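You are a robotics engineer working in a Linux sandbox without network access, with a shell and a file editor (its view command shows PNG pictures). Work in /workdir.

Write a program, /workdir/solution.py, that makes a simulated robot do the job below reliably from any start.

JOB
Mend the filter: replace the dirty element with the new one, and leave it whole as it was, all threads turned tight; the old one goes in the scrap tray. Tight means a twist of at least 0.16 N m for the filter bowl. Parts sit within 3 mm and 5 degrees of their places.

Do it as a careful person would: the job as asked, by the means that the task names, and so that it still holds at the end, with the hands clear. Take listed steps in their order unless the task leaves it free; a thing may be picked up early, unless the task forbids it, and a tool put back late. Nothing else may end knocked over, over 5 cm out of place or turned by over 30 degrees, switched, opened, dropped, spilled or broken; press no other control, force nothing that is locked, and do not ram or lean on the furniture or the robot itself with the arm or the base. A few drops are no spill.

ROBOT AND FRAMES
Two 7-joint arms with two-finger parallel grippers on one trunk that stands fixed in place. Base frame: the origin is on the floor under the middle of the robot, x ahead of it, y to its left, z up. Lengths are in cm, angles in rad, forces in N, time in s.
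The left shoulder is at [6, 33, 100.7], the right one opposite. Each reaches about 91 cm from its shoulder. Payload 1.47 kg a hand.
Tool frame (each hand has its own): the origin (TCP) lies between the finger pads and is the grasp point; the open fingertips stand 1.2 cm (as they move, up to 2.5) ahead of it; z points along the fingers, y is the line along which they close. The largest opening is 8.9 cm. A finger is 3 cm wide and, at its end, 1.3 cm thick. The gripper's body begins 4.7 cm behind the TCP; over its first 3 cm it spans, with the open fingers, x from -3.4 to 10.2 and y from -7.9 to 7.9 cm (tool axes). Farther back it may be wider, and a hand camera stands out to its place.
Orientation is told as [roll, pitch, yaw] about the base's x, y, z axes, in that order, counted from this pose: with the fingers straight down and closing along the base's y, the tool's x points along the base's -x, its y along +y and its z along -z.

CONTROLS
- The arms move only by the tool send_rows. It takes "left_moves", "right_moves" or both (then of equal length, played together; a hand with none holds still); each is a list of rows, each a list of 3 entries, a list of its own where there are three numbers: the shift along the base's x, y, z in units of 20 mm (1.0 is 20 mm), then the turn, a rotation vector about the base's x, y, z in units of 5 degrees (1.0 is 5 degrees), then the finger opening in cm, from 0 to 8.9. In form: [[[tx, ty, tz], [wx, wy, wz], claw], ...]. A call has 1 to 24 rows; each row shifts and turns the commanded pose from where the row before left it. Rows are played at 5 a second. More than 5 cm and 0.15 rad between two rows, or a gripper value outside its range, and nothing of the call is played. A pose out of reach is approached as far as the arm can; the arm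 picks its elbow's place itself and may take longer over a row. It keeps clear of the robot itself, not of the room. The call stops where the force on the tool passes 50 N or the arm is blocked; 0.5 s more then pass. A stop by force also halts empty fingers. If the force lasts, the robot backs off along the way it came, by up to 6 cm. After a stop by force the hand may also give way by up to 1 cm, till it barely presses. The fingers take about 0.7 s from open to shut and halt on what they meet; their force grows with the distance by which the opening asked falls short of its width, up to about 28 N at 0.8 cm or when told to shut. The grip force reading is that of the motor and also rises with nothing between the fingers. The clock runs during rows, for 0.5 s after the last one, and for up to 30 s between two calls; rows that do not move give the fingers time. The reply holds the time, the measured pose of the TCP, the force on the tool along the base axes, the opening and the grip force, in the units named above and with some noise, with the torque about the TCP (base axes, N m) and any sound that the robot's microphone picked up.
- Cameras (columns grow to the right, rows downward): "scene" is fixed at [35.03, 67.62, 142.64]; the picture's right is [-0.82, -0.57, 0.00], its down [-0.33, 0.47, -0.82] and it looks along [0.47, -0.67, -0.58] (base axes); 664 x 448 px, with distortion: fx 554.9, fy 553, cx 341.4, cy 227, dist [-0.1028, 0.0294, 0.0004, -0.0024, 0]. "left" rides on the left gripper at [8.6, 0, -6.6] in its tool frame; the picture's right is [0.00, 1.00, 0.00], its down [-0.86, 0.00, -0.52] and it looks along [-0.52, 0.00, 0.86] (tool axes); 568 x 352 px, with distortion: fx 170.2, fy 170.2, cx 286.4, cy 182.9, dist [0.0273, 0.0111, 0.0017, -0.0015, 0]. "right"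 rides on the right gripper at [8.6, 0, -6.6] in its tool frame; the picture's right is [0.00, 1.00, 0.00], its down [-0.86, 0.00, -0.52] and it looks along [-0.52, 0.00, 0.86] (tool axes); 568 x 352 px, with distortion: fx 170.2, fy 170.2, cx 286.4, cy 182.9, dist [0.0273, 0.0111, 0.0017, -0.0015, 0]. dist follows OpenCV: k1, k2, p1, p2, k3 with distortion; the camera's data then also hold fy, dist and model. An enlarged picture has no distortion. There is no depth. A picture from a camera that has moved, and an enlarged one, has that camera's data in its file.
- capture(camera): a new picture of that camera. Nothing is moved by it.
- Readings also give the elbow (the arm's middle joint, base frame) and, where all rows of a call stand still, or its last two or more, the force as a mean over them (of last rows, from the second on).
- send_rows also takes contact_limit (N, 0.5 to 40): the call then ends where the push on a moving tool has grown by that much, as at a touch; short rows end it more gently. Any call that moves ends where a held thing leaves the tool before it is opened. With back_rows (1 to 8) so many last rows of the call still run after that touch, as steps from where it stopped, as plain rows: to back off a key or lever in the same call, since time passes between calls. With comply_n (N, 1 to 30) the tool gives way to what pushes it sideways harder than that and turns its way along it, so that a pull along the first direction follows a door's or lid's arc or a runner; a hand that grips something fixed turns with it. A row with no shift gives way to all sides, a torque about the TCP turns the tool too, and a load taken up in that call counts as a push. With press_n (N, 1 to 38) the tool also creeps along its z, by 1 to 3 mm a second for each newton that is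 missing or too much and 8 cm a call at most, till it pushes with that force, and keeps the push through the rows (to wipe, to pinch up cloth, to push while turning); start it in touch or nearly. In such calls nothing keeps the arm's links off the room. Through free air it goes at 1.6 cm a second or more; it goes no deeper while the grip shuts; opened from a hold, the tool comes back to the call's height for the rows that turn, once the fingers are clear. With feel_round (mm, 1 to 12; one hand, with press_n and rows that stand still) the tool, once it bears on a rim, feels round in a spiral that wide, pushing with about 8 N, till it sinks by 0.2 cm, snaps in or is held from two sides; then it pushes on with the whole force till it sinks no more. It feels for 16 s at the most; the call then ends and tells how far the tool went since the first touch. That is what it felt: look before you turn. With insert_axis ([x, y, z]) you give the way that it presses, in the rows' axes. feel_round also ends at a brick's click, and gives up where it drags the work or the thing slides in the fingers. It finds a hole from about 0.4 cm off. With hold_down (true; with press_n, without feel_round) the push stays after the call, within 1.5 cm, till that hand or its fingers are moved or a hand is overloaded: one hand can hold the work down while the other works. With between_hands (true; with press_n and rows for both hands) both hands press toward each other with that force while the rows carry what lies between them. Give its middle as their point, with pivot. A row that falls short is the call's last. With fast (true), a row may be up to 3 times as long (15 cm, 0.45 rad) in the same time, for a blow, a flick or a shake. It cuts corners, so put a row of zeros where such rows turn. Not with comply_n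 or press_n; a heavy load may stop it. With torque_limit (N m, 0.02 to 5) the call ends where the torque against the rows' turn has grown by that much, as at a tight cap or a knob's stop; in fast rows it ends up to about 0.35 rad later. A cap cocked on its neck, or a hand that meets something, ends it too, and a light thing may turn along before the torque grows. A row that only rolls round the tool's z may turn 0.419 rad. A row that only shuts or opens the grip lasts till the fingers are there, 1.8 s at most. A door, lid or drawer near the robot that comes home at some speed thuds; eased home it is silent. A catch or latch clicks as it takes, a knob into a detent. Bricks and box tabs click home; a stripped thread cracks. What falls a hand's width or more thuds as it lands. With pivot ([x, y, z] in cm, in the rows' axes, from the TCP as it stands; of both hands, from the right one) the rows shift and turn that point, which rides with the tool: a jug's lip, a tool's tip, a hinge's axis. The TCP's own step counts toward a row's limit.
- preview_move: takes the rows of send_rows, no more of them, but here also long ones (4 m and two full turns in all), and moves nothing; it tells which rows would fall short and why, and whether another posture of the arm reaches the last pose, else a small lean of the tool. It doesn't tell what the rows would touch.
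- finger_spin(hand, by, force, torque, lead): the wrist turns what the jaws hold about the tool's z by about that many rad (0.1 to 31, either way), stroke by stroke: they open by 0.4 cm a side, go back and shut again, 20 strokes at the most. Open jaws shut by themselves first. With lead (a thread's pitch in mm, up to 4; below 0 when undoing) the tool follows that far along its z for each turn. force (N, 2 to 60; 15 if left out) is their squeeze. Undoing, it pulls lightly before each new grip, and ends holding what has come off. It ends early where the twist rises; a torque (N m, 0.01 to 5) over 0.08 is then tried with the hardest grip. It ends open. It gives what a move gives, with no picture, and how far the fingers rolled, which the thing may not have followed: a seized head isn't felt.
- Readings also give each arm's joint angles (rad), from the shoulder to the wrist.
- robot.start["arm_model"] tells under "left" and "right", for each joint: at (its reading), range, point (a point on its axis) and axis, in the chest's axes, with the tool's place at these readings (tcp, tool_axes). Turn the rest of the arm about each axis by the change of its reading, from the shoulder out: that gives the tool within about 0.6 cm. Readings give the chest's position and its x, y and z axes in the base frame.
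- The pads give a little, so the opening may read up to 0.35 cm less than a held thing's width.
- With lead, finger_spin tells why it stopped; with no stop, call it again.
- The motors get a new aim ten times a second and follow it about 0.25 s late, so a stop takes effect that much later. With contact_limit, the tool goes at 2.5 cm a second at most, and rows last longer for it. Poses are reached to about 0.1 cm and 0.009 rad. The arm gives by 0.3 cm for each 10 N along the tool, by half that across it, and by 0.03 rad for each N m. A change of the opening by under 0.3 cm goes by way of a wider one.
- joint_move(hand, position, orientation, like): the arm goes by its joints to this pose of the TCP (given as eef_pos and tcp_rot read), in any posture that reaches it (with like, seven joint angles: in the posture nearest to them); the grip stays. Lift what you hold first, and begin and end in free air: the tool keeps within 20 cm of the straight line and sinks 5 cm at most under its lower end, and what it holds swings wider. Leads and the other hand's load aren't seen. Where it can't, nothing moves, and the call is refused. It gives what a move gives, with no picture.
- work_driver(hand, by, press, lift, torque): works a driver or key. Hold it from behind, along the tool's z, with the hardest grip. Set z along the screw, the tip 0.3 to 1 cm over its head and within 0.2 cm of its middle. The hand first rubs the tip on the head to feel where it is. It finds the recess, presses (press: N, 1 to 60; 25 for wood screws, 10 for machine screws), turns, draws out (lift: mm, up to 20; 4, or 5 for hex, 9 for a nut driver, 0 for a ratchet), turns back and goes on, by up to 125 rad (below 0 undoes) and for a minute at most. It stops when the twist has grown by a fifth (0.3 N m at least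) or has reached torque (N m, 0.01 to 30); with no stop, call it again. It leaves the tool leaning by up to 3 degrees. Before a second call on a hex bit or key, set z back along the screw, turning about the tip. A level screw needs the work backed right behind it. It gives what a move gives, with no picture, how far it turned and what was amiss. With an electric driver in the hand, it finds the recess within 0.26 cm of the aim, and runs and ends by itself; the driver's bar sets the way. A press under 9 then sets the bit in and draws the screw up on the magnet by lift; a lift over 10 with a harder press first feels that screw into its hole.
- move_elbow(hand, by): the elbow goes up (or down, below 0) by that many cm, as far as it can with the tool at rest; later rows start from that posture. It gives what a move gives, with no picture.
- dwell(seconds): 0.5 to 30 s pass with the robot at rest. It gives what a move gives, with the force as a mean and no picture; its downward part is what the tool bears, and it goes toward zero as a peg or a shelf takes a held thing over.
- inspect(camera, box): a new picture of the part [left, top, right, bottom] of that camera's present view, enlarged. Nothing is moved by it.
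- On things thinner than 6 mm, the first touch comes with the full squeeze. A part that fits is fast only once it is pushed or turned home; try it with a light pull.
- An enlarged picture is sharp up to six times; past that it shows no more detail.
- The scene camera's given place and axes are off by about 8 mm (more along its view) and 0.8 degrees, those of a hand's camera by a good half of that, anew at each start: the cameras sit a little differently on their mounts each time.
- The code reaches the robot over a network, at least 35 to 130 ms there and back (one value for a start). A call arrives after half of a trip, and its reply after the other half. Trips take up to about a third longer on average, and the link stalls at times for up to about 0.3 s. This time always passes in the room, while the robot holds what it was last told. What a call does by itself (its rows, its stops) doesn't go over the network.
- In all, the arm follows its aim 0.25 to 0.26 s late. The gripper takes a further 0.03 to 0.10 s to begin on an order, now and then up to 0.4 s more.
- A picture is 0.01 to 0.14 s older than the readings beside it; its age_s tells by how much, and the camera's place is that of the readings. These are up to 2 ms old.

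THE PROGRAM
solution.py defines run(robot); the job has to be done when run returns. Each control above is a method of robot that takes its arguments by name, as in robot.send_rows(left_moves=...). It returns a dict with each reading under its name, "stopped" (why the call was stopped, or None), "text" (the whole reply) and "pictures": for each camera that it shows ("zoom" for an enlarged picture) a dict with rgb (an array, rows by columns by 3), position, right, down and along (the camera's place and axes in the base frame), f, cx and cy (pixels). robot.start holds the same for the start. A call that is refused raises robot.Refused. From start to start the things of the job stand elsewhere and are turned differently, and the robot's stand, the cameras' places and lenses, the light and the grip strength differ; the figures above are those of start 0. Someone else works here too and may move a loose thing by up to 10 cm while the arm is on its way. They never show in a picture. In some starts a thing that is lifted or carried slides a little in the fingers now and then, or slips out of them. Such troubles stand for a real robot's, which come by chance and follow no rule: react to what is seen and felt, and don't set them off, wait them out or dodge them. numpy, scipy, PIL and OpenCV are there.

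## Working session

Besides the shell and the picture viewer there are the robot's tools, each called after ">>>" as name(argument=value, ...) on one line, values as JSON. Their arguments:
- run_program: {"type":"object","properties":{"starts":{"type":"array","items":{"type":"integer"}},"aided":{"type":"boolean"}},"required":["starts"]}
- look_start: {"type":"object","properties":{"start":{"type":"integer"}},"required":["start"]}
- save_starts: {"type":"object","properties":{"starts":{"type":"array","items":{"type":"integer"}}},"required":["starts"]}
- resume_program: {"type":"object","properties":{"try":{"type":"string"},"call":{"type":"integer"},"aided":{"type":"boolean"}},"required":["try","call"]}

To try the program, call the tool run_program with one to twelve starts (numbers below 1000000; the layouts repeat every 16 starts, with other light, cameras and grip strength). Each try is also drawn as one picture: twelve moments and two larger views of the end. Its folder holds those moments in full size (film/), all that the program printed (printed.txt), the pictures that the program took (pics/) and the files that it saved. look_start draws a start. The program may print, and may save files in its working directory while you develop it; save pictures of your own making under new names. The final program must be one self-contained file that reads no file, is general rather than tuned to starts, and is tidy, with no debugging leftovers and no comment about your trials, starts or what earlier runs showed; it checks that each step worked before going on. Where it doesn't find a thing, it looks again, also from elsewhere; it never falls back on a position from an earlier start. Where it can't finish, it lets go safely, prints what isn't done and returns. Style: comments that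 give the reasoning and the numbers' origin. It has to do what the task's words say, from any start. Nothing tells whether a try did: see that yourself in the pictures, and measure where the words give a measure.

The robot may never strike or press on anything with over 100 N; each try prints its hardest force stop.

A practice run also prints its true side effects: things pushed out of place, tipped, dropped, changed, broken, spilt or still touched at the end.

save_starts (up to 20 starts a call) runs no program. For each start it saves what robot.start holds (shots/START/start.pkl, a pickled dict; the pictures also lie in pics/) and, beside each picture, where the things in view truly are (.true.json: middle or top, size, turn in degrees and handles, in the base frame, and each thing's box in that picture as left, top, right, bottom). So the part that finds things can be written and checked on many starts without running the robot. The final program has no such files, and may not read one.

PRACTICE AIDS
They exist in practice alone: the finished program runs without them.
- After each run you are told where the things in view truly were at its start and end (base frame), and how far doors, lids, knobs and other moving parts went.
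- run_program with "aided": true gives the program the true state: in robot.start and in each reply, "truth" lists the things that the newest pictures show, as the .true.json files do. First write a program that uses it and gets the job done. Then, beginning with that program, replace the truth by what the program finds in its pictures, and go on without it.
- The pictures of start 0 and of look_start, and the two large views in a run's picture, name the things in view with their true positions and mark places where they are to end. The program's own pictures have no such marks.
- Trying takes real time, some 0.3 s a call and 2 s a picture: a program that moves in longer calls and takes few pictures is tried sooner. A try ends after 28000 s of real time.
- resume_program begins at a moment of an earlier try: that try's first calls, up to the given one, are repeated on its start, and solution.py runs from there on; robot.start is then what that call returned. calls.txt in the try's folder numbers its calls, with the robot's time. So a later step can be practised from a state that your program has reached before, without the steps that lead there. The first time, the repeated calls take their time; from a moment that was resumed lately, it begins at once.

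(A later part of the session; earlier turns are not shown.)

>>> run_program(starts=[50,51,52,53,54,55,56,57,58,59,60,61], aided=false)

```text
start 50: the program ran to its end; ended at 427 s after 262 calls; force stops 0; side effects: none; picture: runs/028_start50/film.png
truly, at the start (base frame, cm): element middle [55.7, 18.1, 76.5], turned 82.0 degrees; filter bowl middle [68.5, 4.0, 83.0], turned -90.0 degrees; dirty element middle [68.5, 4.0, 82.0], turned -90.0 degrees; filter scrap top [60.8, -19.1, 74.4], turned -61.0 degrees; scrap tray middle [60.8, -19.1, 75.7], turned -61.0 degrees
truly, at the end (base frame, cm): element middle [68.5, 3.9, 82.0], turned 68.0 degrees; filter bowl middle [68.5, 4.0, 83.0], turned -96.0 degrees; dirty element middle [60.6, -19.1, 76.9], turned 135.0 degrees; filter scrap top [60.8, -19.1, 74.4], turned -61.0 degrees; scrap tray middle [60.8, -19.1, 75.7], turned -61.0 degrees
done: find the parts
done: take the bowl off
done: put the dirty element in the scrap tray
done: fit the new element
the bowl was turned down with 0.53 N m
done: screw the bowl on tight

start 51: the program ran to its end; ended at 397 s after 254 calls; force stops 0; side effects: none; picture: runs/028_start51/film.png
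truly, at the start (base frame, cm): element middle [74.7, 17.4, 76.5], turned -155.0 degrees; filter bowl middle [68.5, 9.0, 83.0], turned -90.0 degrees; dirty element middle [68.5, 9.0, 82.0], turned -90.0 degrees; filter scrap top [67.0, -20.7, 74.4], turned -95.0 degrees
truly, at the end (base frame, cm): element middle [68.5, 9.1, 82.0], turned -170.0 degrees; filter bowl middle [68.5, 9.0, 83.0], turned -87.0 degrees; dirty element middle [67.2, -20.6, 76.9], turned -120.0 degrees; filter scrap top [67.0, -20.7, 74.4], turned -95.0 degrees; scrap tray middle [67.0, -20.7, 75.7], turned -95.0 degrees
done: find the parts
done: take the bowl off
done: put the dirty element in the scrap tray
done: fit the new element
the bowl was turned down with 0.27 N m
done: screw the bowl on tight

start 52: the program ran to its end; ended at 371 s after 242 calls; force stops 0; side effects: none; picture: runs/028_start52/film.png
truly, at the start (base frame, cm): element middle [70.4, 29.2, 76.5], turned -156.0 degrees; filter bowl middle [68.5, 14.0, 83.0], turned -90.0 degrees; dirty element middle [68.5, 14.0, 82.0], turned -90.0 degrees; filter scrap top [63.1, -8.5, 74.4], turned -81.0 degrees; plastic cup middle [35.0, 88.0, 90.8], turned -81.0 degrees; plastic cup middle [22.0, 88.0, 90.8], turned -90.0 degrees; cup stack middle [35.0, 88.0, 87.7], turned -81.0 degrees; cup stack middle [22.0, 88.0, 87.7], turned -90.0 degrees; scrap tray middle [63.1, -8.5, 75.7], turned -81.0 degrees; plastic cup middle [35.0, 101.0, 90.8], turned -63.0 degrees; cup stack middle [35.0, 101.0, 87.7], turned -63.0 degrees; cup stack middle [22.0, 101.0, 87.7], turned -72.0 degrees
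truly, at the end (base frame, cm): element middle [68.6, 14.0, 82.0], turned -126.0 degrees; filter bowl middle [68.5, 14.0, 83.0], turned -91.0 degrees; dirty element middle [63.2, -8.4, 76.9], turned -150.0 degrees; filter scrap top [63.1, -8.5, 74.4], turned -81.0 degrees; scrap tray middle [63.1, -8.5, 75.7], turned -81.0 degrees
done: find the parts
done: take the bowl off
done: put the dirty element in the scrap tray
done: fit the new element
the bowl was turned down with 0.26 N m
done: screw the bowl on tight

start 53: the program ran to its end; ended at 690 s after 460 calls; force stops 0; side effects: none; picture: runs/028_start53/film.png
truly, at the start (base frame, cm): element middle [73.5, 13.4, 76.5], turned -32.0 degrees; filter bowl middle [68.5, 4.0, 83.0], turned -90.0 degrees; dirty element middle [68.5, 4.0, 82.0], turned -90.0 degrees; filter scrap top [61.1, -13.6, 74.4], turned -110.0 degrees; scrap tray middle [61.1, -13.6, 75.7], turned -110.0 degrees
truly, at the end (base frame, cm): element middle [68.5, 4.1, 82.0], turned -90.0 degrees; filter bowl middle [68.5, 4.0, 83.0], turned -93.0 degrees; dirty element middle [61.2, -13.6, 76.9], turned 15.0 degrees; filter scrap top [61.2, -13.6, 74.4], turned -110.0 degrees; scrap tray middle [61.2, -13.6, 75.7], turned -110.0 degrees
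done: find the parts
done: take the bowl off
done: put the dirty element in the scrap tray
the new element has left the fingers
done: fit the new element
the bowl has left the fingers
the bowl has left the fingers
the bowl was turned down with 0.28 N m
done: screw the bowl on tight

start 54: the program ran to its end; ended at 381 s after 245 calls; force stops 0; side effects: none; picture: runs/028_start54/film.png
truly, at the start (base frame, cm): element middle [70.6, 14.0, 76.5], turned 18.0 degrees; filter bowl middle [68.5, 4.0, 83.0], turned -90.0 degrees; dirty element middle [68.5, 4.0, 82.0], turned -90.0 degrees; filter scrap top [61.9, -14.6, 74.4], turned -113.0 degrees
truly, at the end (base frame, cm): element middle [68.5, 4.1, 82.0], turned 3.0 degrees; filter bowl middle [68.5, 4.0, 83.0], turned -89.0 degrees; dirty element middle [62.1, -14.7, 76.9], turned -165.0 degrees; filter scrap top [61.9, -14.7, 74.4], turned -113.0 degrees; scrap tray middle [61.9, -14.7, 75.7], turned -113.0 degrees
done: find the parts
done: take the bowl off
done: put the dirty element in the scrap tray
done: fit the new element
the bowl was turned down with 0.28 N m
done: screw the bowl on tight

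start 55: the program ran to its end; ended at 619 s after 412 calls; force stops 0; side effects: none; picture: runs/028_start55/film.png
truly, at the start (base frame, cm): element middle [65.1, 32.1, 76.5], turned 103.0 degrees; filter bowl middle [68.5, 4.0, 83.0], turned -90.0 degrees; dirty element middle [68.5, 4.0, 82.0], turned -90.0 degrees; filter scrap top [72.0, -24.4, 74.4], turned -64.0 degrees; plastic cup middle [35.0, 78.0, 90.8], turned -81.0 degrees; plastic cup middle [22.0, 78.0, 90.8], turned -90.0 degrees; cup stack middle [35.0, 78.0, 87.7], turned -81.0 degrees; cup stack middle [22.0, 78.0, 87.7], turned -90.0 degrees; plastic cup middle [35.0, 91.0, 90.8], turned -63.0 degrees; plastic cup middle [22.0, 91.0, 90.8], turned -72.0 degrees; cup stack middle [35.0, 91.0, 87.7], turned -63.0 degrees; cup stack middle [22.0, 91.0, 87.7], turned -72.0 degrees; duct tape middle [55.0, 85.0, 82.4], turned 0.0 degrees
truly, at the end (base frame, cm): element middle [65.1, 32.1, 76.5], turned 103.0 degrees; filter bowl middle [18.4, 13.2, 7.2], turned 89.0 degrees; dirty element middle [68.5, 4.0, 82.0], turned -90.0 degrees; filter scrap top [72.0, -24.4, 74.4], turned -64.0 degrees; scrap tray middle [72.0, -24.4, 75.7], turned -64.0 degrees
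done: find the parts
the bowl has left the fingers
the bowl has left the fingers
stopped, as the bowl was not found. Not done: take the bowl off; put the dirty element in the scrap tray; fit the new element; screw the bowl on tight

start 56: the program ran to its end; ended at 426 s after 256 calls; force stops 0; side effects: none; picture: runs/028_start56/film.png
truly, at the start (base frame, cm): element middle [59.4, 19.7, 76.5], turned -43.0 degrees; filter bowl middle [68.5, 9.0, 83.0], turned -90.0 degrees; dirty element middle [68.5, 9.0, 82.0], turned -90.0 degrees; filter scrap top [67.2, -14.3, 74.4], turned -60.0 degrees; scrap tray middle [67.2, -14.3, 75.7], turned -60.0 degrees
truly, at the end (base frame, cm): element middle [68.4, 9.0, 82.0], turned -58.0 degrees; filter bowl middle [68.5, 9.0, 83.0], turned -88.0 degrees; dirty element middle [67.5, -14.2, 76.9], turned -105.0 degrees; filter scrap top [67.3, -14.3, 74.4], turned -60.0 degrees; scrap tray middle [67.3, -14.3, 75.7], turned -60.0 degrees
done: find the parts
done: take the bowl off
done: put the dirty element in the scrap tray
done: fit the new element
the bowl was turned down with 0.27 N m
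done: screw the bowl on tight

start 57: the program ran to its end; ended at 387 s after 240 calls; force stops 0; side effects: none; picture: runs/028_start57/film.png
truly, at the start (base frame, cm): element middle [77.0, 27.3, 76.5], turned -43.0 degrees; filter bowl middle [68.5, 4.0, 83.0], turned -90.0 degrees; dirty element middle [68.5, 4.0, 82.0], turned -90.0 degrees; filter scrap top [61.8, -16.1, 74.4], turned -93.0 degrees; plastic cup middle [35.0, 78.0, 90.8], turned -81.0 degrees; plastic cup middle [22.0, 78.0, 90.8], turned -90.0 degrees; cup stack middle [35.0, 78.0, 87.7], turned -81.0 degrees; cup stack middle [22.0, 78.0, 87.7], turned -90.0 degrees; scrap tray middle [61.8, -16.1, 75.7], turned -93.0 degrees; plastic cup middle [35.0, 91.0, 90.8], turned -63.0 degrees; plastic cup middle [22.0, 91.0, 90.8], turned -72.0 degrees; cup stack middle [35.0, 91.0, 87.7], turned -63.0 degrees; cup stack middle [22.0, 91.0, 87.7], turned -72.0 degrees; duct tape middle [55.0, 85.0, 82.4], turned 0.0 degrees
truly, at the end (base frame, cm): element middle [68.5, 4.1, 82.0], turned -104.0 degrees; filter bowl middle [68.5, 4.0, 83.0], turned -91.0 degrees; dirty element middle [62.2, -16.2, 76.9], turned -150.0 degrees; filter scrap top [61.8, -16.1, 74.4], turned -93.0 degrees; scrap tray middle [61.8, -16.1, 75.7], turned -93.0 degrees
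done: find the parts
done: take the bowl off
done: put the dirty element in the scrap tray
done: fit the new element
the bowl was turned down with 0.28 N m
done: screw the bowl on tight

start 58: the program ran to its end; ended at 371 s after 250 calls; force stops 0; side effects: none; picture: runs/028_start58/film.png
truly, at the start (base frame, cm): element middle [76.3, 25.6, 76.5], turned 71.0 degrees; filter bowl middle [68.5, 14.0, 83.0], turned -90.0 degrees; dirty element middle [68.5, 14.0, 82.0], turned -90.0 degrees; filter scrap top [67.9, -13.8, 74.4], turned -107.0 degrees
truly, at the end (base frame, cm): element middle [68.5, 14.1, 82.0], turned 73.0 degrees; filter bowl middle [68.5, 14.0, 83.0], turned -88.0 degrees; dirty element middle [67.8, -13.7, 76.9], turned -165.0 degrees; filter scrap top [67.9, -13.8, 74.4], turned -107.0 degrees; scrap tray middle [67.9, -13.8, 75.7], turned -107.0 degrees
done: find the parts
done: take the bowl off
done: put the dirty element in the scrap tray
done: fit the new element
the bowl was turned down with 0.28 N m
done: screw the bowl on tight

start 59: the program ran to its end; ended at 424 s after 263 calls; force stops 0; side effects: none; picture: runs/028_start59/film.png
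truly, at the start (base frame, cm): element middle [62.3, 10.6, 76.5], turned -168.0 degrees; filter bowl middle [68.5, -1.0, 83.0], turned -90.0 degrees; dirty element middle [68.5, -1.0, 82.0], turned -90.0 degrees; filter scrap top [70.3, -23.0, 74.4], turned -79.0 degrees
truly, at the end (base frame, cm): element middle [68.6, -1.0, 82.0], turned 176.0 degrees; filter bowl middle [68.5, -1.0, 83.0], turned -92.0 degrees; dirty element middle [70.2, -22.8, 76.9], turned -105.0 degrees; filter scrap top [70.3, -23.0, 74.4], turned -79.0 degrees; scrap tray middle [70.3, -23.0, 75.7], turned -79.0 degrees
done: find the parts
done: take the bowl off
done: put the dirty element in the scrap tray
done: fit the new element
the bowl was turned down with 0.27 N m
done: screw the bowl on tight

start 60: the program ran to its end; ended at 383 s after 245 calls; force stops 0; side effects: none; picture: runs/028_start60/film.png
truly, at the start (base frame, cm): element middle [59.3, 27.4, 76.5], turned 110.0 degrees; filter bowl middle [68.5, 14.0, 83.0], turned -90.0 degrees; dirty element middle [68.5, 14.0, 82.0], turned -90.0 degrees; filter scrap top [70.4, -9.6, 74.4], turned -77.0 degrees
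truly, at the end (base frame, cm): element middle [68.4, 14.0, 82.0], turned 78.0 degrees; filter bowl middle [68.5, 14.0, 83.0], turned -88.0 degrees; dirty element middle [70.6, -9.6, 76.9], turned -135.0 degrees; filter scrap top [70.5, -9.6, 74.4], turned -77.0 degrees
done: find the parts
done: take the bowl off
done: put the dirty element in the scrap tray
done: fit the new element
the bowl was turned down with 0.27 N m
done: screw the bowl on tight

start 61: the program ran to its end; ended at 431 s after 278 calls; force stops 0; side effects: none; picture: runs/028_start61/film.png
truly, at the start (base frame, cm): element middle [56.5, 19.2, 76.5], turned -44.0 degrees; filter bowl middle [68.5, 9.0, 83.0], turned -90.0 degrees; dirty element middle [68.5, 9.0, 82.0], turned -90.0 degrees; filter scrap top [69.1, -21.9, 74.4], turned -89.0 degrees; scrap tray middle [69.1, -21.9, 75.7], turned -89.0 degrees
truly, at the end (base frame, cm): element middle [68.5, 9.0, 82.0], turned -59.0 degrees; filter bowl middle [68.5, 9.0, 83.0], turned -96.0 degrees; dirty element middle [69.2, -21.5, 76.9], turned -120.0 degrees; filter scrap top [69.1, -21.9, 74.4], turned -89.0 degrees; scrap tray middle [69.1, -21.9, 75.7], turned -89.0 degrees
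done: find the parts
done: take the bowl off
done: put the dirty element in the scrap tray
done: fit the new element
the bowl was turned down with 0.52 N m
done: screw the bowl on tight
```

View /workdir/runs/028_start55/film.png

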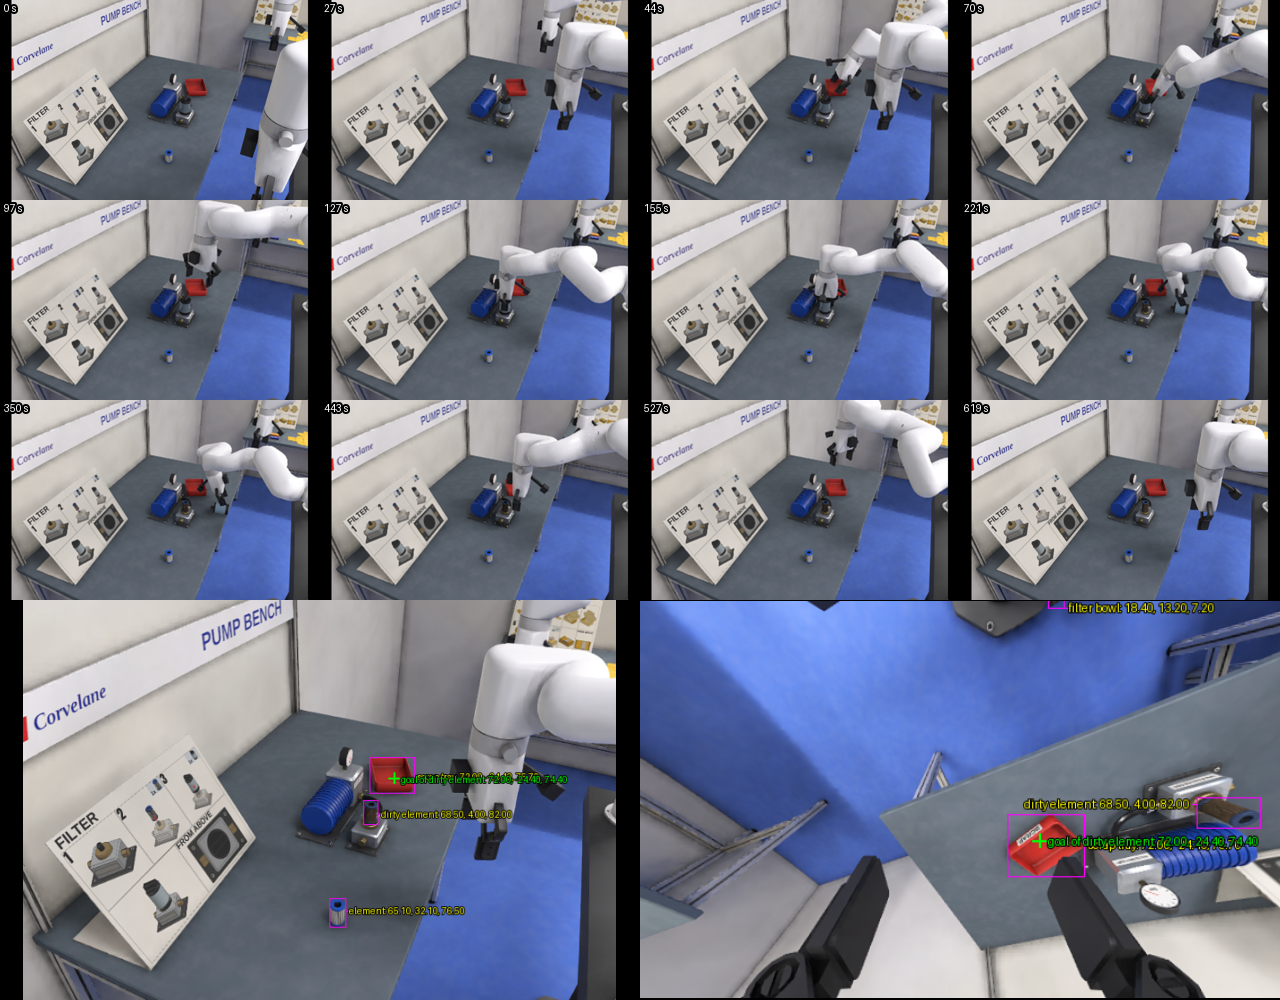

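```bash
cd /workdir && sed -n 420,860p solution.py
```

```text
    blue = np.nanmedian(view.sample(view.layer("bright blue"), within))
    return blue > 0.3 if shape is NEW else -0.2 < blue < 0.35


def candidates(view, shape, middles, axes, count):
    """The best few poses with one of these middles and one of these axes, no two near each other."""
    middles = middles[view.sees(middles)]
    if not len(middles):
        return
    middles, axes = np.repeat(middles, len(axes), 0), np.tile(axes, (len(middles), 1))
    feet = middles - axes * shape.length / 2
    scores = contrast(view, shape, feet, axes, 0.3)
    for _ in range(count):
        best = np.argmax(scores)
        if scores[best] < 0.25:
            return
        yield upright(feet[best]).moved_to(feet[best], axes[best])
        scores[apart(middles, middles[best]) < shape.radius] = 0


def turned_to_fin(view, pose):
    """The standing bowl's pose, turned the shorter way so that its x runs along the fin on its top.

    From above, the fin's long edges are the strongest straight lines on the cap.
    """
    top = pose.origin + UP * (BOWL.length - 0.4)
    if unit(view.camera.origin - top)[2] < 0.6:
        return pose
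    angles = np.radians(np.arange(0, 180, 0.5))[:, None, None]
    along = around(1.6, 0.1)[:, None] * level(angles)
    across = around(1.3, 0.05)[:, None, None] * level(angles + TURN / 4)
    steps = np.diff(view.sample(view.layer("black"), top + along + across).mean(2), axis=1)
    fin = angles.ravel()[np.argmax(np.nan_to_num(steps ** 2).sum(1))]
    return pose.turned(UP * wrap(fin - pose.yaw, math.pi))


def filled_hull(points, size):
    """A picture of that size that is 1 within the hull of the points (column, row) and else 0."""
    image = np.zeros(size, np.float32)
    if len(points):
        cv2.fillConvexPoly(image, cv2.convexHull(np.array(points, np.int32)), 1.0)
    return image


def largest_piece(mask):
    labels, _ = ndimage.label(mask)
    return mask & (labels == np.argmax(np.bincount(labels[mask], minlength=1)))


def red_patch(view):
    """The largest red patch, filled out to its hull: the tray with its label and contents."""
    red = (view.layer("red") > 0.25).astype(np.uint8)
    contours, _ = cv2.findContours(red, cv2.RETR_EXTERNAL, cv2.CHAIN_APPROX_SIMPLE)
    # A finger may cut the tray in two, so all pieces of some size count.
    least = max([60] + [cv2.contourArea(c) / 8 for c in contours])
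    return filled_hull([point for c in contours if cv2.contourArea(c) >= least for point in c], red.shape)


def tray_in(view, benches):
    """The tray's pose, or None. Of several heights of the bench, the one that fits best is taken.

    A spot belongs to the tray if both the bench there and the rim over it fall into the red
    patch. At the right height these spots make a rectangle of the tray's size.
    """
    patch = red_patch(view)
    # The walls slope a little, so the floor is smaller than the rim.
    widened = ndimage.maximum_filter(patch, 5)
    spots = view.tool.origin * (1, 1, 0) + grid(around(40, 0.4), around(56, 0.4), [0])
    best, least = None, 1.5
    for bench in benches:
        inside = spots[view.sample(patch, spots + (bench + TRAY_RIM) * UP) > 0.5]
        inside = inside[view.sample(widened, inside + bench * UP) > 0.5]
        if len(inside) < 100:
            continue
        centre, size, degrees = cv2.minAreaRect(inside[:, :2].astype(np.float32))
        misfit = norm(np.sort(size)[::-1] - TRAY_SIZE)
        if misfit < least:
            yaw = math.radians(degrees + (90 if size[0] < size[1] else 0))
            best, least = upright(at_height(centre, bench), yaw), misfit
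    if best and len(benches) > 1:
        # A tray that is partly out of sight looks smaller, and would give a wrong height.
        x, y = TRAY_SIZE / 2 + 1
        if not view.sees(best.place(grid((-x, x), (-y, y), (0, TRAY_RIM)))).all():
            return None
    return best


# ---------------------------------------------------------------------------
# Moving
# ---------------------------------------------------------------------------

OPEN = 8.9
FINGERS_DOWN = np.diag([-1.0, 1.0, -1.0])
CAMERA = np.array([8.6, 0.0, -6.6])     # in the tool frame
# From the arm model: the wrist joint lies 24.7 cm behind the TCP and 7.6 cm off the tool's
# axis, and at most 64.9 cm from the shoulder; 0.4 cm of that is kept in reserve.
WRIST_BACK, WRIST_ASIDE, ARM_LENGTH = 24.7, 7.6, 64.5
# A hand's twist is its yaw counted from the arm's heading. The last joint ends near twists of
# 0 and a full turn, where the camera is on the robot's side.
LEAST_TWIST = 0.4
ELBOW_UP = [0, -0.3, 0, 2, 0, 1.4, LEAST_TWIST - math.pi]      # joint angles; the rolling joints are centred

Load = namedtuple("Load", "shape pose")     # what a hand holds, in its tool frame


def hand_points(*openings):
    """Points all through the hand in its tool frame: fingers, body, camera and wrist."""
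    boxes = [((-3.4, -6.0, -8.0), (3.4, 6.0, -4.7)),
             ((3.4, -5.0, -8.0), (10.2, 5.0, -4.7)),
             ((-4.5, -4.5, -28.0), (4.5, 4.5, -10.0))]
    points = [fill(low, high, 2.5) for low, high in boxes]
    points += [fill(low, high, 1.5) for opening in openings for low, high in finger_boxes(opening)]
    return np.concatenate(points)


def part_box(shape, pose):
    r = shape.radius
    return Box(pose, np.array([-r, -r, 0]), np.array([r, r, shape.length]))


def part_points(shape, pose):
    """Points round the part's wall."""
    angle, height = grid(ALL_ROUND[::2], np.linspace(0, shape.length, 5)).T
    return pose.place(shape.radius * level(angle) + height[:, None] * UP)


class Hand:
    """One arm with its gripper and camera."""

    def __init__(self, robot, side):
        self.robot, self.side = robot, side
        self.shoulder = np.add(robot.start["arm_model"][side]["point"][0], robot.start["chest position"])
        self.mount = upright(np.zeros(3))   # the camera's true place, in the frame that is told
        self.opening, self.load = OPEN, None
        # Of the two twists that have the camera looking away from the robot, the one at which
        # an elbow that stands out to the side leaves the last joint more travel.
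        self.plain = LEAST_TWIST if side == "left" else TURN - LEAST_TWIST
        self.read(robot.start)
        self.aim = self.tool                # the commanded pose, from which rows count

    def read(self, reply):
        value = {name: np.array(reply[f"{self.side}_{name}"], float)
                 for name in ("eef_pos", "tcp_rot", "grip_width", "torque", "joint angles")}
        turn = Rotation.from_euler("xyz", value["tcp_rot"]).as_matrix()
        self.tool = Frame(value["eef_pos"], turn @ FINGERS_DOWN)
        self.width, self.torque = float(value["grip_width"]), value["torque"]
        # Where a lean straightens the wrist, the arm swings its elbow round, and the first
        # joint runs toward its end at 3.05 rad.
        self.cramped = abs(value["joint angles"][0]) > 2.0

    # Poses

    def heading(self, point):
        return bearing(point - self.shoulder)

    def pose(self, point, twist, lean=0.0):
        """The fingers down, or leaning so far that they point away from the shoulder."""
        heading = self.heading(point)
        flat = Frame(point, rotation(UP * (heading + twist)) @ FINGERS_DOWN)
        return flat.turned(lean * np.cross(-UP, level(heading)))

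    def twist(self, tool=None):
        tool = tool or self.aim
        flat = tool.turned(swing(tool.z, -UP))
        return (bearing(-flat.axes[:, 0]) - self.heading(tool.origin)) % TURN

    def rest_pose(self, twist):
        """Ahead of its own shoulder, out of the other arm's way."""
        return self.pose(self.shoulder + (36, 0, 5), twist)

    def overreach(self, tool):
        wrist = tool.origin - WRIST_BACK * tool.z - self.shoulder
        aside = norm(np.cross(wrist, tool.z))
        return math.hypot(dot(wrist, tool.z), aside - WRIST_ASIDE) - ARM_LENGTH

    def reaches(self, tool):
        # A sideways lean takes up some of the last joint's travel.
        sideways = abs(np.cross(tool.z, level(self.heading(tool.origin)))[2])
        least = LEAST_TWIST - 0.1 + 0.6 * sideways
        return self.overreach(tool) < 0 and least < self.twist(tool) < TURN - least

    def within_reach(self, tool):
        """The pose, leaned as far as the reach asks about the foot of what is held."""
        pivot = tool.place(self.load.pose.origin) if self.load else tool.origin
        hinge = unit(np.cross(tool.z, tool.origin - self.shoulder))
        for _ in range(4):
            tool = tool.turned(hinge * np.clip(self.overreach(tool) / WRIST_BACK, 0, 0.25), pivot)
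        return tool

    def way(self, start, goal, step):
        """Poses along a straight line, with the wrist turning the way that its travel allows."""
        twists = np.array([self.twist(start), self.twist(goal)])
        leans = np.array([swing(-UP, start.z), swing(-UP, goal.z)])
        turn = abs(twists[1] - twists[0]) + norm(leans[1] - leans[0])
        count = max(1, math.ceil(norm(goal.origin - start.origin) / step), math.ceil(turn / 0.14))
        poses = []
        for share in np.arange(1, count + 1) / count:
            mix = np.array([1 - share, share])
            flat = self.pose(mix @ [start.origin, goal.origin], mix @ twists)
            poses.append(self.within_reach(flat.turned(mix @ leans)))
        return poses

    # Moves

    def unfold(self):
        """Go to rest with the elbow up, the posture that leaves the joints the most travel."""
        rest = self.rest_pose(self.plain)
        angles = Rotation.from_matrix(rest.axes @ FINGERS_DOWN).as_euler("xyz")
        try:
            self.read(self.robot.joint_move(hand=self.side, position=rest.origin.tolist(),
                                            orientation=angles.tolist(), like=ELBOW_UP))
            self.aim = rest
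        except self.robot.Refused:
            self.move(rest)

    def send(self, poses, most_turn=0.145, **options):
        """Go through the poses, a row each; True if a stop that the options ask for ended that."""
        rows = []
        for pose in poses:
            shift = pose.origin - self.aim.origin
            turn = Rotation.from_matrix(pose.axes @ self.aim.axes.T).as_rotvec()
            # A row may take 5 cm and 0.15 rad, and counts in units of 2 cm and 5 degrees.
            count = max(1, math.ceil(norm(shift) / 4.8), math.ceil(norm(turn) / most_turn))
            row = [(shift / 2 / count).tolist(), (np.degrees(turn) / 5 / count).tolist(), self.opening]
            rows += count * [row]
            self.aim = pose
        for first in range(0, len(rows), 24):
            reply = self.robot.send_rows(**{f"{self.side}_moves": rows[first:first + 24]}, **options)
            self.read(reply)
            if reply["stopped"]:
                break
        miss = self.aim.inverse() @ self.tool
        short = norm(miss.origin) > 1.5 or Rotation.from_matrix(miss.axes).magnitude() > 0.08
        ended = reply["stopped"] or "press_n" in options
        # Friction in the joints leaves the tool up to 0.3 cm off; more means that the aim has changed.
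        if ended or short or norm(miss.origin) > 0.5:
            self.aim = self.tool
        if self.load and not self.holds():
            raise Upset(f"the {self.load.shape.name} has left the fingers")
        if (ended and not options) or (short and not ended):
            raise Upset(f"the {self.side} hand did not get where it was sent")
        return bool(reply["stopped"])

    def move(self, goal):
        """Through free air: at 20 cm/s, or 12 cm/s with a load."""
        if norm(goal.origin - self.aim.origin) + norm((goal.axes - self.aim.axes).ravel()) > 0.005:
            self.send(self.way(self.aim, goal, 2.4 if self.load else 4.0))

    def probe(self, rise, limit=4, step=0.5):
        """Straight up or down, until the push grows by the limit; True if it did."""
        return self.send(self.way(self.aim, self.aim.shifted(UP * rise), step), contact_limit=limit)

    def creep_to(self, goal):
        """Go to the pose, and take out what the joints' friction leaves of the way."""
        self.move(goal)
        for _ in range(3):
            error = goal.origin - self.tool.origin
            if norm(error * (1, 1, 0.4)) < 0.1:
                break
            self.send([self.aim.shifted(error)] * 3)

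    def roll(self, angle, rise=0.0, step=0.28, **options):
        """Turn about the vertical through the TCP; True if it was stopped."""
        count = math.ceil(abs(angle) / step)
        shares = np.arange(1, count + 1) / count
        poses = [self.aim.turned(UP * angle * share).shifted(UP * rise * share) for share in shares]
        # A row that only rolls may turn 0.419 rad.
        return self.send(poses, most_turn=0.4, **options)

    def set_fingers(self, opening):
        self.opening, self.load = opening, None
        self.send([self.aim] * 3)

    def grip(self, shape):
        """Shut the fingers; True if they hold something of the part's width."""
        self.set_fingers(0.0)
        # The pads give by up to 0.35 cm.
        return -0.6 < self.width - 2 * shape.radius < 0.4

    def holds(self):
        return self.width > 2 * self.load.shape.radius - 1

    def take_on(self, shape, pose):
        """Note the part as held; the fingers have centred and squared it between them as they shut."""
        held = self.tool.inverse() @ pose
        self.load = Load(shape, held.moved_to(held.origin * (1, 0, 1), unit(held.z * (1, 0, 1))))

    def twist_felt(self):
        """The twist on the tool about the vertical; one reading is off by about 0.03 N m."""
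        readings = []
        for _ in range(4):
            self.read(self.robot.dwell(seconds=0.5))
            readings.append(self.torque[2])
        return np.mean(readings)

    # Pictures

    def look(self):
        # The arm swings on for a moment after a move, and a picture is older than its pose.
        self.read(self.robot.dwell(seconds=0.5))
        return View(self.robot.capture(camera=self.side)["pictures"][self.side], self)

    def enlarge(self, wide, shape, pose):
        """An enlarged picture of the part of the wide one that has the pose in it, or None."""
        centre = middle(shape, pose)
        if not wide.sees(centre):
            return None
        points = part_points(shape, pose)
        spots = np.array(wide.project(points + 1.5 * unit(points - centre)))
        low = np.maximum(spots.min(1), 0).astype(int).tolist()
        high = np.minimum(spots.max(1) + 1, wide.picture["rgb"].shape[1::-1]).astype(int).tolist()
        return View(self.robot.inspect(camera=self.side, box=low + high)["pictures"]["zoom"], self)

    def check_load(self):
        """Measure how the part sits in the fingers, in which it may have slid; True if that worked."""
        shape, held = self.load
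        wide = self.look()
        # The pads keep it centred and square, and its weight draws it downward.
        free = play((0.06, 0.06, 1.2), (0.005, 0.005, 0))
        for slid in (0, 2, 4):
            pose = (self.tool @ held).shifted(-UP * slid)
            if view := self.enlarge(wide, shape, pose):
                pose, share = fit([view], shape, align(view, shape, pose, free), free)
                if share > (FOUND_ANEW if slid else FOUND):
                    self.load = Load(shape, self.tool.inverse() @ pose)
                    return True
        return False


# ---------------------------------------------------------------------------
# What stands where, and which ways are free
# ---------------------------------------------------------------------------

# Where a part is to go: the point under it; from how high to feel the way down; what it costs to
# lay the part down there, not stand it up; how far short of the point it may touch and yet rest
# safely; the most lean of the hand; how deep the part sinks into its seat, if that is one; and
# its yaw, if that matters. A part that seems up to 2.5 cm short has slid in the fingers, as
# anything that could lie under it is over 3 cm high.
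Goal = namedtuple("Goal", "point hover lying slack lean entry yaw", defaults=(np.inf, 2.5, 1.15, 0.0, None))

# Leans of the hand: none for a plain grip from above, small ones to gain reach, and large ones to
# stand a lying part up.
LEANS = (0.0, 0.15, -0.15, 0.3, -0.3, 0.45, -0.45, 0.6, -0.6, 0.8, -0.8, 1.05, -1.05)
DRAG = 4.8      # a part that rolls under the fingertips goes half as far, and stays under their 3 cm


def stands(pose):
    return pose.z[2] > 0.9


def on_end(pose):
    return abs(pose.z[2]) > 0.9


def same_place(shape, a, b, within):
    return apart(middle(shape, a), middle(shape, b)) < within and dot(a.z, b.z) > 0.97


def directions(shape, slants):
    """Axes for the part at these angles over the level, with all bearings."""
    # An element is the same from both ends.
    bearings = level(ALL_ROUND if shape is BOWL else ALL_ROUND[:12])
    return np.concatenate([math.cos(slant) * bearings + math.sin(slant) * UP for slant in slants])


class Bench:
    """What has been seen of the bench and the things on it."""

    def __init__(self, tray):
        self.tray = tray
        self.height = tray.origin[2]
        self.machine = None     # its frame, once the filter and the motor are found
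        self.spots = None       # a square of points round the filter, 1 cm apart, ...
        self.room = None        # ... how far each is from anything that is not bare bench ...
        self.inside = None      # ... and how far within the bench's edge
        self.parts = {}         # the last known pose of each part

    def map(self, views):
        """Place the machine by the bowl on it and the motor behind it, and note the bare bench."""
        foot = self.parts[BOWL].origin - BOWL_SEAT * UP
        self.height = foot[2]
        self.tray = tray_in(views[-1], [self.height]) or self.tray
        side = around(45, 1.0)
        self.spots = foot + grid(side, side, [0]).reshape(len(side), -1, 3)
        near = apart(self.spots, foot) < 17.5
        bare, blue = np.zeros((2, *near.shape), bool)
        for view in views:
            seen = view.sees(self.spots)
            layers = [view.layer(colour) for colour in ("bright blue", "red", "black")]
            colours = np.stack([view.sample(layer, self.spots) for layer in layers], -1)
            # Most of what is seen near the filter is bench; shadows may halve its brightness.
            bare |= seen & np.all(np.abs(colours - np.median(colours[seen & near], 0)) < (0.1, 0.1, 0.7), -1)
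            blue |= view.sample(view.layer("bright blue"), self.spots + MOTOR[2] * UP) > 0.35
        self.room = ndimage.distance_transform_edt(bare)
        top = ndimage.binary_dilation(largest_piece(self.room > 2), iterations=2)
        self.inside = ndimage.distance_transform_edt(filled_hull(np.argwhere(top.T), top.shape))
        # The floor is blue too, but lies farther from the filter than the motor.
        motor = self.spots[largest_piece(blue & near)]
        if not len(motor):
            raise Failed("the pump was not found")
        self.machine = upright(foot, bearing(motor.mean(0) - foot) - bearing(MOTOR))

    def inland(self, points):
        """How far within the bench's edge the points are; beyond the map it is taken to run on."""
        x, y, _ = np.moveaxis(points - self.spots[0, 0], -1, 0)
        return ndimage.map_coordinates(self.inside, [x, y], order=0, mode="nearest")

    def seat(self, shape):
        """Where the part's foot is when it is home on the filter."""
        return self.machine.origin + UP * (BOWL_SEAT if shape is BOWL else BOSS_TOP)

    def on_filter(self, pose):
        return self.machine is not None and stands(pose) and apart(pose.origin, self.machine.origin) < 1.0

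    def in_tray(self, point):
        return np.all(np.abs(self.tray.inverse().place(point)[:2]) < TRAY_SIZE / 2 - 1.0)

    def loose(self, but):
        """The other parts that are on the bench."""
        return [shape for shape, pose in self.parts.items()
                if not (shape is but or self.in_tray(middle(shape, pose)) or self.on_filter(pose))]

    def floor(self, point):
        return self.height + TRAY_FLOOR * self.in_tray(point)

    def gap_round(self, shape, pose):
        """How far a part in this pose is from everything else."""
        return distance(part_points(shape, pose), self.obstacles(shape)).min()

    def resting(self, shape, pose):
        """How a part would rest that is about in this pose, and the play that this leaves."""
        if self.on_filter(pose):
            return pose.moved_to(self.seat(shape), UP), play((0.1, 0.1, 0.6), (0.02, 0.02, 0))
        if self.machine is None:
            # Only the bowl is sought so early, and the heights are still rough.
            return pose, play((1, 1, 1.5))
        if on_end(pose):
            axis, height, free = unit(pose.z * UP), shape.length / 2, play((1, 1, 0.15))
        else:
            axis, height, free = unit(pose.z * (1, 1, 0)), shape.radius, play((0.7, 0.7, 0.25), (0, 0, 0.2))
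        centre = middle(shape, pose)
```

```bash
cd /workdir && sed -n 860,1230p solution.py
```

```text
        centre = middle(shape, pose)
        flat = pose.moved_to(at_height(centre, self.floor(centre) + height) - axis * shape.length / 2, axis)
        raised = norm(pose.origin - flat.origin) > 0.7
        if self.gap_round(shape, flat) < (1.5 if raised else -0.2):
            # It has no room on the bench, or is off it next to something: it is propped up on that.
            return pose, play((0.9, 0.9, 0.9), (0.2, 0.2, 0.2))
        return flat, free

    def has_room(self, shape, pose):
        """Whether the part could be there, with leeway for errors and for the boxes' corners."""
        if self.machine is None or self.on_filter(pose):
            return True
        points = part_points(shape, pose)
        return points[:, 2].min() > self.height - 0.8 and distance(points, self.fixtures()).min() > -1.3

    def guesses(self, view, shape):
        """Where the part may be in the picture, the likeliest places first."""
        def points(reach, step, heights):
            below = at_height(view.camera.origin, self.height)
            return below + grid(around(reach, step), around(reach, step), heights)

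        if shape in self.parts:
            yield self.parts[shape]
        if self.machine is None:
            yield from candidates(view, shape, points(40, 0.5, [BOWL_SEAT + shape.length / 2]), [UP], 4)
            return
        standing = self.vacant(points(32, 0.4, [shape.length / 2]))
        yield from candidates(view, shape, standing, [UP], 3)
        if not any(self.on_filter(pose) for other, pose in self.parts.items()
                   if other is not shape and shape is not BOWL):
            yield upright(self.seat(shape))
        lying = self.vacant(points(26, 0.6, [shape.radius]))
        yield from candidates(view, shape, lying, directions(shape, [0]), 4)
        if shape is BOWL:
            yield from candidates(view, shape, standing, [-UP], 2)
            askew = self.machine.origin + grid(around(3, 0.5), around(3, 0.5), [9.5, 10.5, 11.5])
            yield from candidates(view, shape, askew, directions(shape, [0.8, 1.05, 1.3]), 2)
        else:
            # An element may rest on the machine. The bowl's black bands would not show there.
            propped = points(15, 0.6, np.array([2.8, 5.0, 6.8]))
            propped = propped[np.abs(distance(propped, self.obstacles(shape)) - 1.2) < 1.6]
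            yield from candidates(view, shape, propped, directions(shape, around(1.2, 0.3)), 6)

    def vacant(self, points):
        """Those of the points that are over the bench and not within the machine or the tray's wall."""
        return points[(self.inland(points) > 0) & (distance(points, self.fixtures()) > 0.3)]

    def obstacles(self, but=None):
        return self.fixtures() + [part_box(*part) for part in self.parts.items() if part[0] is not but]

    def fixtures(self):
        boxes = [Box(self.machine, low, high) for low, high in MACHINE if self.machine is not None]
        x, y = TRAY_SIZE / 2
        for low, high in (((-x, y - 0.8), (x, y)), ((-x, -y), (x, 0.8 - y)),
                          ((x - 0.8, -y), (x, y)), ((-x, -y), (0.8 - x, y))):
            boxes.append(Box(self.tray, np.array([*low, 0]), np.array([*high, TRAY_RIM])))
        return boxes

    def clearance(self, tools, points, but=None):
        """For each pose of the tool, how near these points of it come to anything."""
        placed = np.array([tool.place(points) for tool in tools])
        # The bench's height is well known, so a small gap over it is as good as a wide one.
        over_bench = 4 * (placed[..., 2] - self.height)
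        return np.minimum(distance(placed, self.obstacles(but)), over_bench).min(1)

    def free_spot(self, shape):
        """A goal on the bare bench, near the filter and the robot, with room for the hand.

        It is also well away from the edge, over which a part that slips might roll.
        """
        room = np.minimum(self.room, distance(self.spots + 0.4 * UP, self.obstacles(shape)))
        room = np.minimum(room, apart(self.spots, self.tray.origin) - norm(TRAY_SIZE) / 2)
        for other, pose in self.parts.items():
            if other is not shape:
                room = np.minimum(room, apart(self.spots, middle(other, pose)) - 5)
        # Beyond 6.5 cm of room and 13 cm from the edge, more is no gain.
        score = (np.minimum(room, 6.5) + 0.5 * np.minimum(self.inside, 13)
                 - 0.2 * apart(self.spots, self.machine.origin) - 0.1 * norm(self.spots[..., :2]))
        score[room < shape.radius + 2.5] = -np.inf
        if score.max() == -np.inf:
            raise Failed("there is no free spot on the bench")
        # Feel the way down from over an element's height, in case one has been moved there.
        # Laying the part down costs more than any way of standing it up.
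        return Goal(self.spots.reshape(-1, 3)[np.argmax(score)], NEW.length + 1.0, lying=8.0)

    def in_scrap(self):
        return Goal(self.tray.origin + UP * TRAY_FLOOR, TRAY_RIM + 1.5, lying=1.0)

    def note_taken(self, point):
        """Something unseen stands there."""
        self.room = np.minimum(self.room, apart(self.spots, point) - 5)

    def costs(self, hand, tools, shape, liked, openings=None):
        """How awkward each pose is for gripping or letting go of the part; inf if it is unfit.

        Of poses that are otherwise alike, those near the liked twist are better.
        """
        cost = np.full(len(tools), np.inf)
        fit_for = [k for k, tool in enumerate(tools) if hand.reaches(tool)]
        if fit_for:
            points = hand_points(*openings or (opening_for(shape), 2 * shape.radius))
            for k, gap in zip(fit_for, self.clearance([tools[k] for k in fit_for], points, shape)):
                if gap > 0.2:
                    cost[k] = (2 * norm(swing(-UP, tools[k].z)) + 3 * max(0, 1 - gap / 1.8) ** 2
                               + 0.1 * max(0, hand.overreach(tools[k]) + 3)
                               + 0.03 * abs(hand.twist(tools[k]) - liked))
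        return cost

    def best_put(self, hand, load, goal):
        """The cost and the tool's pose of the best way to set the load down at the goal."""
        tool = set_down(Frame(goal.point, FINGERS_DOWN), load, goal.point)
        pose = tool @ load.pose
        if norm(swing(-UP, tool.z)) > goal.lean:
            return np.inf, None
        yaws = wrap(ALL_ROUND)
        tools = [tool.turned(UP * ((goal.yaw or 0) + yaw - pose.yaw), goal.point) for yaw in yaws]
        cost = self.costs(hand, tools, load.shape, hand.twist())
        if goal.yaw is not None:
            # Half a turn round, the bowl's fin lies just the same.
            cost += 3 * np.abs(wrap(yaws, math.pi)) + 0.3 * np.abs(yaws)
        if not stands(pose):
            cost += goal.lying
            if not self.in_tray(goal.point):
                for k in np.flatnonzero(cost < np.inf):
                    cost[k] += self.cost_to_stand(hand, load.shape, tools[k] @ load.pose)
        return cost.min(), tools[np.argmin(cost)] if cost.min() < np.inf else None

    def cost_to_stand(self, hand, shape, pose):
        """How awkward it is to grip a lying part from the side of its top, so as to stand it up.

        If that cannot be done, the part has to be turned first, which counts as 6.
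        """
        tools = [tool for lean in (0.8, -0.8) for tool in self.grasps(shape, pose, lean, shape.holds[0])]
        from_top = [tool for tool in tools if dot(tool.z, pose.z) < 0]
        return self.costs(hand, from_top, shape, math.pi).min(initial=6)

    def best_grasp(self, hand, shape, goal):
        """The cost and the tool's pose of the best grip with which the hand can reach the goal.

        Also gives the part's pose, in which either end of an element may count as its foot.
        """
        pose = self.parts[shape]
        poses = [pose]
        if not stands(pose) and shape is not BOWL:
            poses.append(pose.moved_to(pose.origin + shape.length * pose.z, -pose.z))
        # The bowl has to be turned to its yaw, so leave the wrist travel both ways.
        liked = math.pi if shape is BOWL else hand.twist()
        best = np.inf, None, None
        for pose, lean, hold in itertools.product(poses, LEANS, shape.holds):
            tools = self.grasps(shape, pose, lean, hold)
            cost = self.costs(hand, tools, shape, liked)
            # A deep hold leaves the part room to slide, and the camera has to see it before the grip.
            cost += [0.6 * max(0, 4 - between_pads(tool, shape, pose)) for tool in tools]
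            cost += [2.0 * self.hides(shape, tool.place(CAMERA)) for tool in tools]
            for k in np.argsort(cost)[:2]:
                if cost[k] < best[0]:
                    total = cost[k] + self.best_put(hand, Load(shape, tools[k].inverse() @ pose), goal)[0]
                    if total < best[0]:
                        best = total, tools[k], pose
        return best

    def hides(self, shape, eye):
        """Whether anything stands between the eye and the part."""
        sight = np.linspace(eye, middle(shape, self.parts[shape]), 12)[:-2]
        return distance(sight, self.obstacles(shape)).min() < 0.5

    def grasps(self, shape, pose, lean, hold):
        """Grips across the part's wall, with the fingers closing level and the hand at that lean."""
        if on_end(pose):
            closing = level(ALL_ROUND)
        else:
            closing = np.outer([1, -1], unit(np.cross(UP, pose.z)))
        tips = fill(*finger_boxes(2 * shape.radius)[0])
        tools = []
        for y in closing:
            z = rotation(y * lean) @ -UP
            tool = Frame(pose.origin + hold * pose.z, np.column_stack([np.cross(y, z), y, z]))
            # Rise until the shut fingertips would pass over one of the machine's plates.
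            short = self.floor(tool.origin) + 0.8 - tool.place(tips)[:, 2].min()
            tool = tool.shifted(UP * max(short, 0))
            # The gripper's body begins 4.7 cm behind the TCP.
            rear = tool.inverse().place(part_points(shape, pose))[:, 2].min()
            if rear > -4.6 and between_pads(tool, shape, pose) > 1.2:
                tools.append(tool)
        return tools

    def best_drag(self, hand, shape):
        """The cost, the tool's pose and the shift with which shut fingertips best drag the part free."""
        pose = self.parts[shape]
        centre, points = middle(shape, pose), part_points(shape, pose)
        ways = level(ALL_ROUND[::2])
        gaps = distance(points + ways[:, None] * DRAG / 2, self.obstacles(shape))
        # Toward the most room, but not toward the bench's edge.
        gain = np.minimum(gaps, 4).mean(1) + 0.2 * np.minimum(self.inland(centre + DRAG * ways), 8)
        over = min(shape.radius / (norm(pose.z[:2]) + 1e-3), shape.length / 2 / (abs(pose.z[2]) + 1e-3))
        for way in ways[np.argsort(-gain)[:6]]:
            tip = centre + over * UP - way * DRAG / 4
            tools = [hand.pose(tip, twist, lean) for twist in ALL_ROUND for lean in (0, 0.3, 0.6)]
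            # The shut fingertips are 2.5 cm ahead of the TCP.
            tools = [tool.shifted(-2.5 * tool.z) for tool in tools]
            cost = sum(self.costs(hand, [tool.shifted(way * by) for tool in tools], shape, hand.twist(), [0])
                       for by in (0, DRAG))
            if cost.min() < np.inf:
                break
        return cost.min(), tools[np.argmin(cost)], way * DRAG


def opening_for(shape):
    return 2 * shape.radius + 1.8


def between_pads(tool, shape, pose):
    """How much of the part's length the pads would hold; they are 3 cm wide and about 4 long."""
    x, _, z = tool.inverse().place(pose.origin + np.arange(0.05, shape.length, 0.1)[:, None] * pose.z).T
    return 0.1 * np.sum((np.abs(x) < 1.5) & (z > -1.8) & (z < 2.3))


def set_down(tool, load, point):
    """The tool's pose, turned as little as needed, with which the load rests on the point."""
    shape = load.shape
    axis = (tool @ load.pose).z
    # A part that is held crosswise is laid down; any other is stood up.
    standing = -load.pose.z[2] > math.cos(1.2)
    tool = tool.turned(swing(axis, UP if standing else axis * (1, 1, 0)))
    centre = point + UP * (shape.length / 2 if standing else shape.radius)
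    return tool.shifted(centre - middle(shape, tool @ load.pose))


# ---------------------------------------------------------------------------
# The job
# ---------------------------------------------------------------------------

STROKE = 5.0        # of the wrist's 6.1 rad of travel
TIGHT = 0.25        # well over the 0.16 N m asked, and just under the 0.3 of the fully squeezed seal
TRIES = 16          # standing a fallen part up may take several grips, each with a move


class Job:
    def __init__(self, robot):
        self.hands = [Hand(robot, "left"), Hand(robot, "right")]
        self.active = None      # the hand that is over the bench; the other is at rest
        self.bench = None
        self.home = None        # the bowl's pose as it was found
        self.lost = None        # a part that has left the fingers and is not found yet

    # Getting about

    def travel(self, hand, goal):
        """With the other hand at rest, go up, across and down at the lowest height that is free."""
        if self.active not in (None, hand):
            self.park()
        self.active, start = hand, hand.aim
        if hand.load:
            # A load is kept low, but with a wider gap, as it may slide down in the fingers.
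            points = np.concatenate([hand_points(hand.width), part_points(*hand.load)])
            held, least, height = hand.load.shape, 2.5, goal.origin[2]
        else:
            points = hand_points(hand.opening)
            held, least, height = None, 1.5, max(start.origin[2], goal.origin[2])

        def at(height):
            return [Frame(at_height(end.origin, height), end.axes) for end in (start, goal)]

        def gap(height):
            poses = [at(height)[0], *hand.way(*at(height), 2.0)]
            return min(least, self.bench.clearance(poses, points, held).min())

        if self.bench and gap(height) < least:
            height = max(height + np.arange(0, 24, 1.5), key=gap)
        for pose in (*at(height), goal):
            hand.move(pose)

    def park(self):
        """Take the working hand to rest, and undo the drift of its elbow."""
        hand = self.active
        self.travel(hand, hand.rest_pose(np.clip(hand.twist(), 1.2, TURN - 1.2)))
        hand.unfold()

    def nearest(self, point):
        return min(self.hands, key=lambda hand: norm(point - hand.shoulder))

    def lookouts(self):
        """Hands and their poses for a look over all that the arms reach, at shoulder height."""
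        for twist, ahead, inwards in ((None, 51, (13, 33)), (math.pi, 58, (33, 13, -8))):
            for hand in self.hands:
                for inward in inwards:
                    point = hand.shoulder + (ahead, -inward * np.sign(hand.shoulder[1]), 5)
                    yield hand, hand.pose(point, twist or hand.plain)

    def over(self, shape):
        """The nearer hand and its poses for a look from two sides at where the part last was."""
        if shape in self.bench.parts:
            point = at_height(middle(shape, self.bench.parts[shape]), self.bench.height + 20)
            hand = self.nearest(point)
            for twist in (hand.plain, math.pi):
                yield hand, hand.pose(point, twist)

    def headroom(self, tool, shape):
        """How far the open hand has to rise from a grip to be 1.5 cm over the part."""
        top = part_points(shape, self.bench.parts[shape])[:, 2].max()
        return top + 1.5 - tool.place(hand_points(opening_for(shape)))[:, 2].min()

    # Finding things

    def spot(self, shape, search=True):
        """Look for the part from where the hand is and note its pose; gives the view or None."""
        wide = self.active.look()
        last = self.bench.parts.get(shape)
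        for guess in self.bench.guesses(wide, shape) if search else [last]:
            pose, free = self.bench.resting(shape, guess)
            if view := self.active.enlarge(wide, shape, pose):
                pose, share = fit([view], shape, align(view, shape, pose, free), free)
                if (share > (FOUND if guess is last else FOUND_ANEW)
                        and has_colour(view, shape, pose) and self.bench.has_room(shape, pose)):
                    pose = (last or pose).moved_to(pose.origin, pose.z)
                    if shape is BOWL and stands(pose):
                        pose = turned_to_fin(view, pose)
                    self.bench.parts[shape] = pose
                    return view
        return None

    def find(self, shape):
        """Look for the part: twice from here, as it may be moving, and then from elsewhere."""
        if self.spot(shape) or self.spot(shape):
            return
        for hand, pose in itertools.chain(self.over(shape), self.lookouts()):
            self.travel(hand, pose)
            if self.spot(shape):
                return
        raise Failed(f"the {shape.name} was not found")

    def find_tray(self):
        """Look for the tray from here, and then from higher up."""
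        hand = self.active
        above = at_height(self.bench.tray.origin, self.bench.height + 22)
        twists = [hand.twist(), hand.plain, math.pi]
        while not (tray := tray_in(hand.look(), [self.bench.height])):
            if not twists:
                raise Failed("the scrap tray was not found")
            self.travel(hand, hand.pose(above, twists.pop(0), 0.2))
        self.bench.tray = tray

    def calibrate(self, hand):
        """Fit the bowl's pose and the camera's place on the hand together.

        The bowl stands fast, so views from all sides tell the two apart; those with a lean
        do so for the height as well.
        """
        views, feet = [], []
        backward = hand.twist() > math.pi
        for twist, lean in ((LEAST_TWIST, 0.5), (1.7, 0.0), (math.pi, 0.5), (4.7, 0.0)):
            tool = hand.pose(middle(BOWL, self.bench.parts[BOWL]), TURN - twist if backward else twist, lean)
            # At 10 cm from its middle, the fingertips pass some 4 cm over the bowl.
            self.travel(hand, tool.shifted(-10 * tool.z))
            if view := self.spot(BOWL):
                views.append(view)
                feet.append(self.bench.parts[BOWL].origin)
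        if len(views) < 3:
            raise Failed(f"the {hand.side} camera does not show the bowl from enough sides")
        # A first estimate: each view has the bowl off by the camera's shift, which turns with the hand.
        slopes = np.concatenate([np.hstack([np.eye(3), -view.told.axes]) for view in views])
        foot, shift = np.linalg.lstsq(slopes, np.concatenate(feet), rcond=None)[0].reshape(2, 3)
        hand.mount = hand.mount.shifted(shift)
        pose = upright(foot, self.bench.parts[BOWL].yaw)
        self.bench.parts[BOWL], share = fit(views, BOWL, pose, play((1, 1, 1)), calibrate=True)
        if share < FOUND:
            raise Failed(f"the {hand.side} camera's views of the bowl do not agree")

    def survey(self):
        """Find the tray, the filter and the new element, and calibrate the cameras."""
        for hand in self.hands:
```

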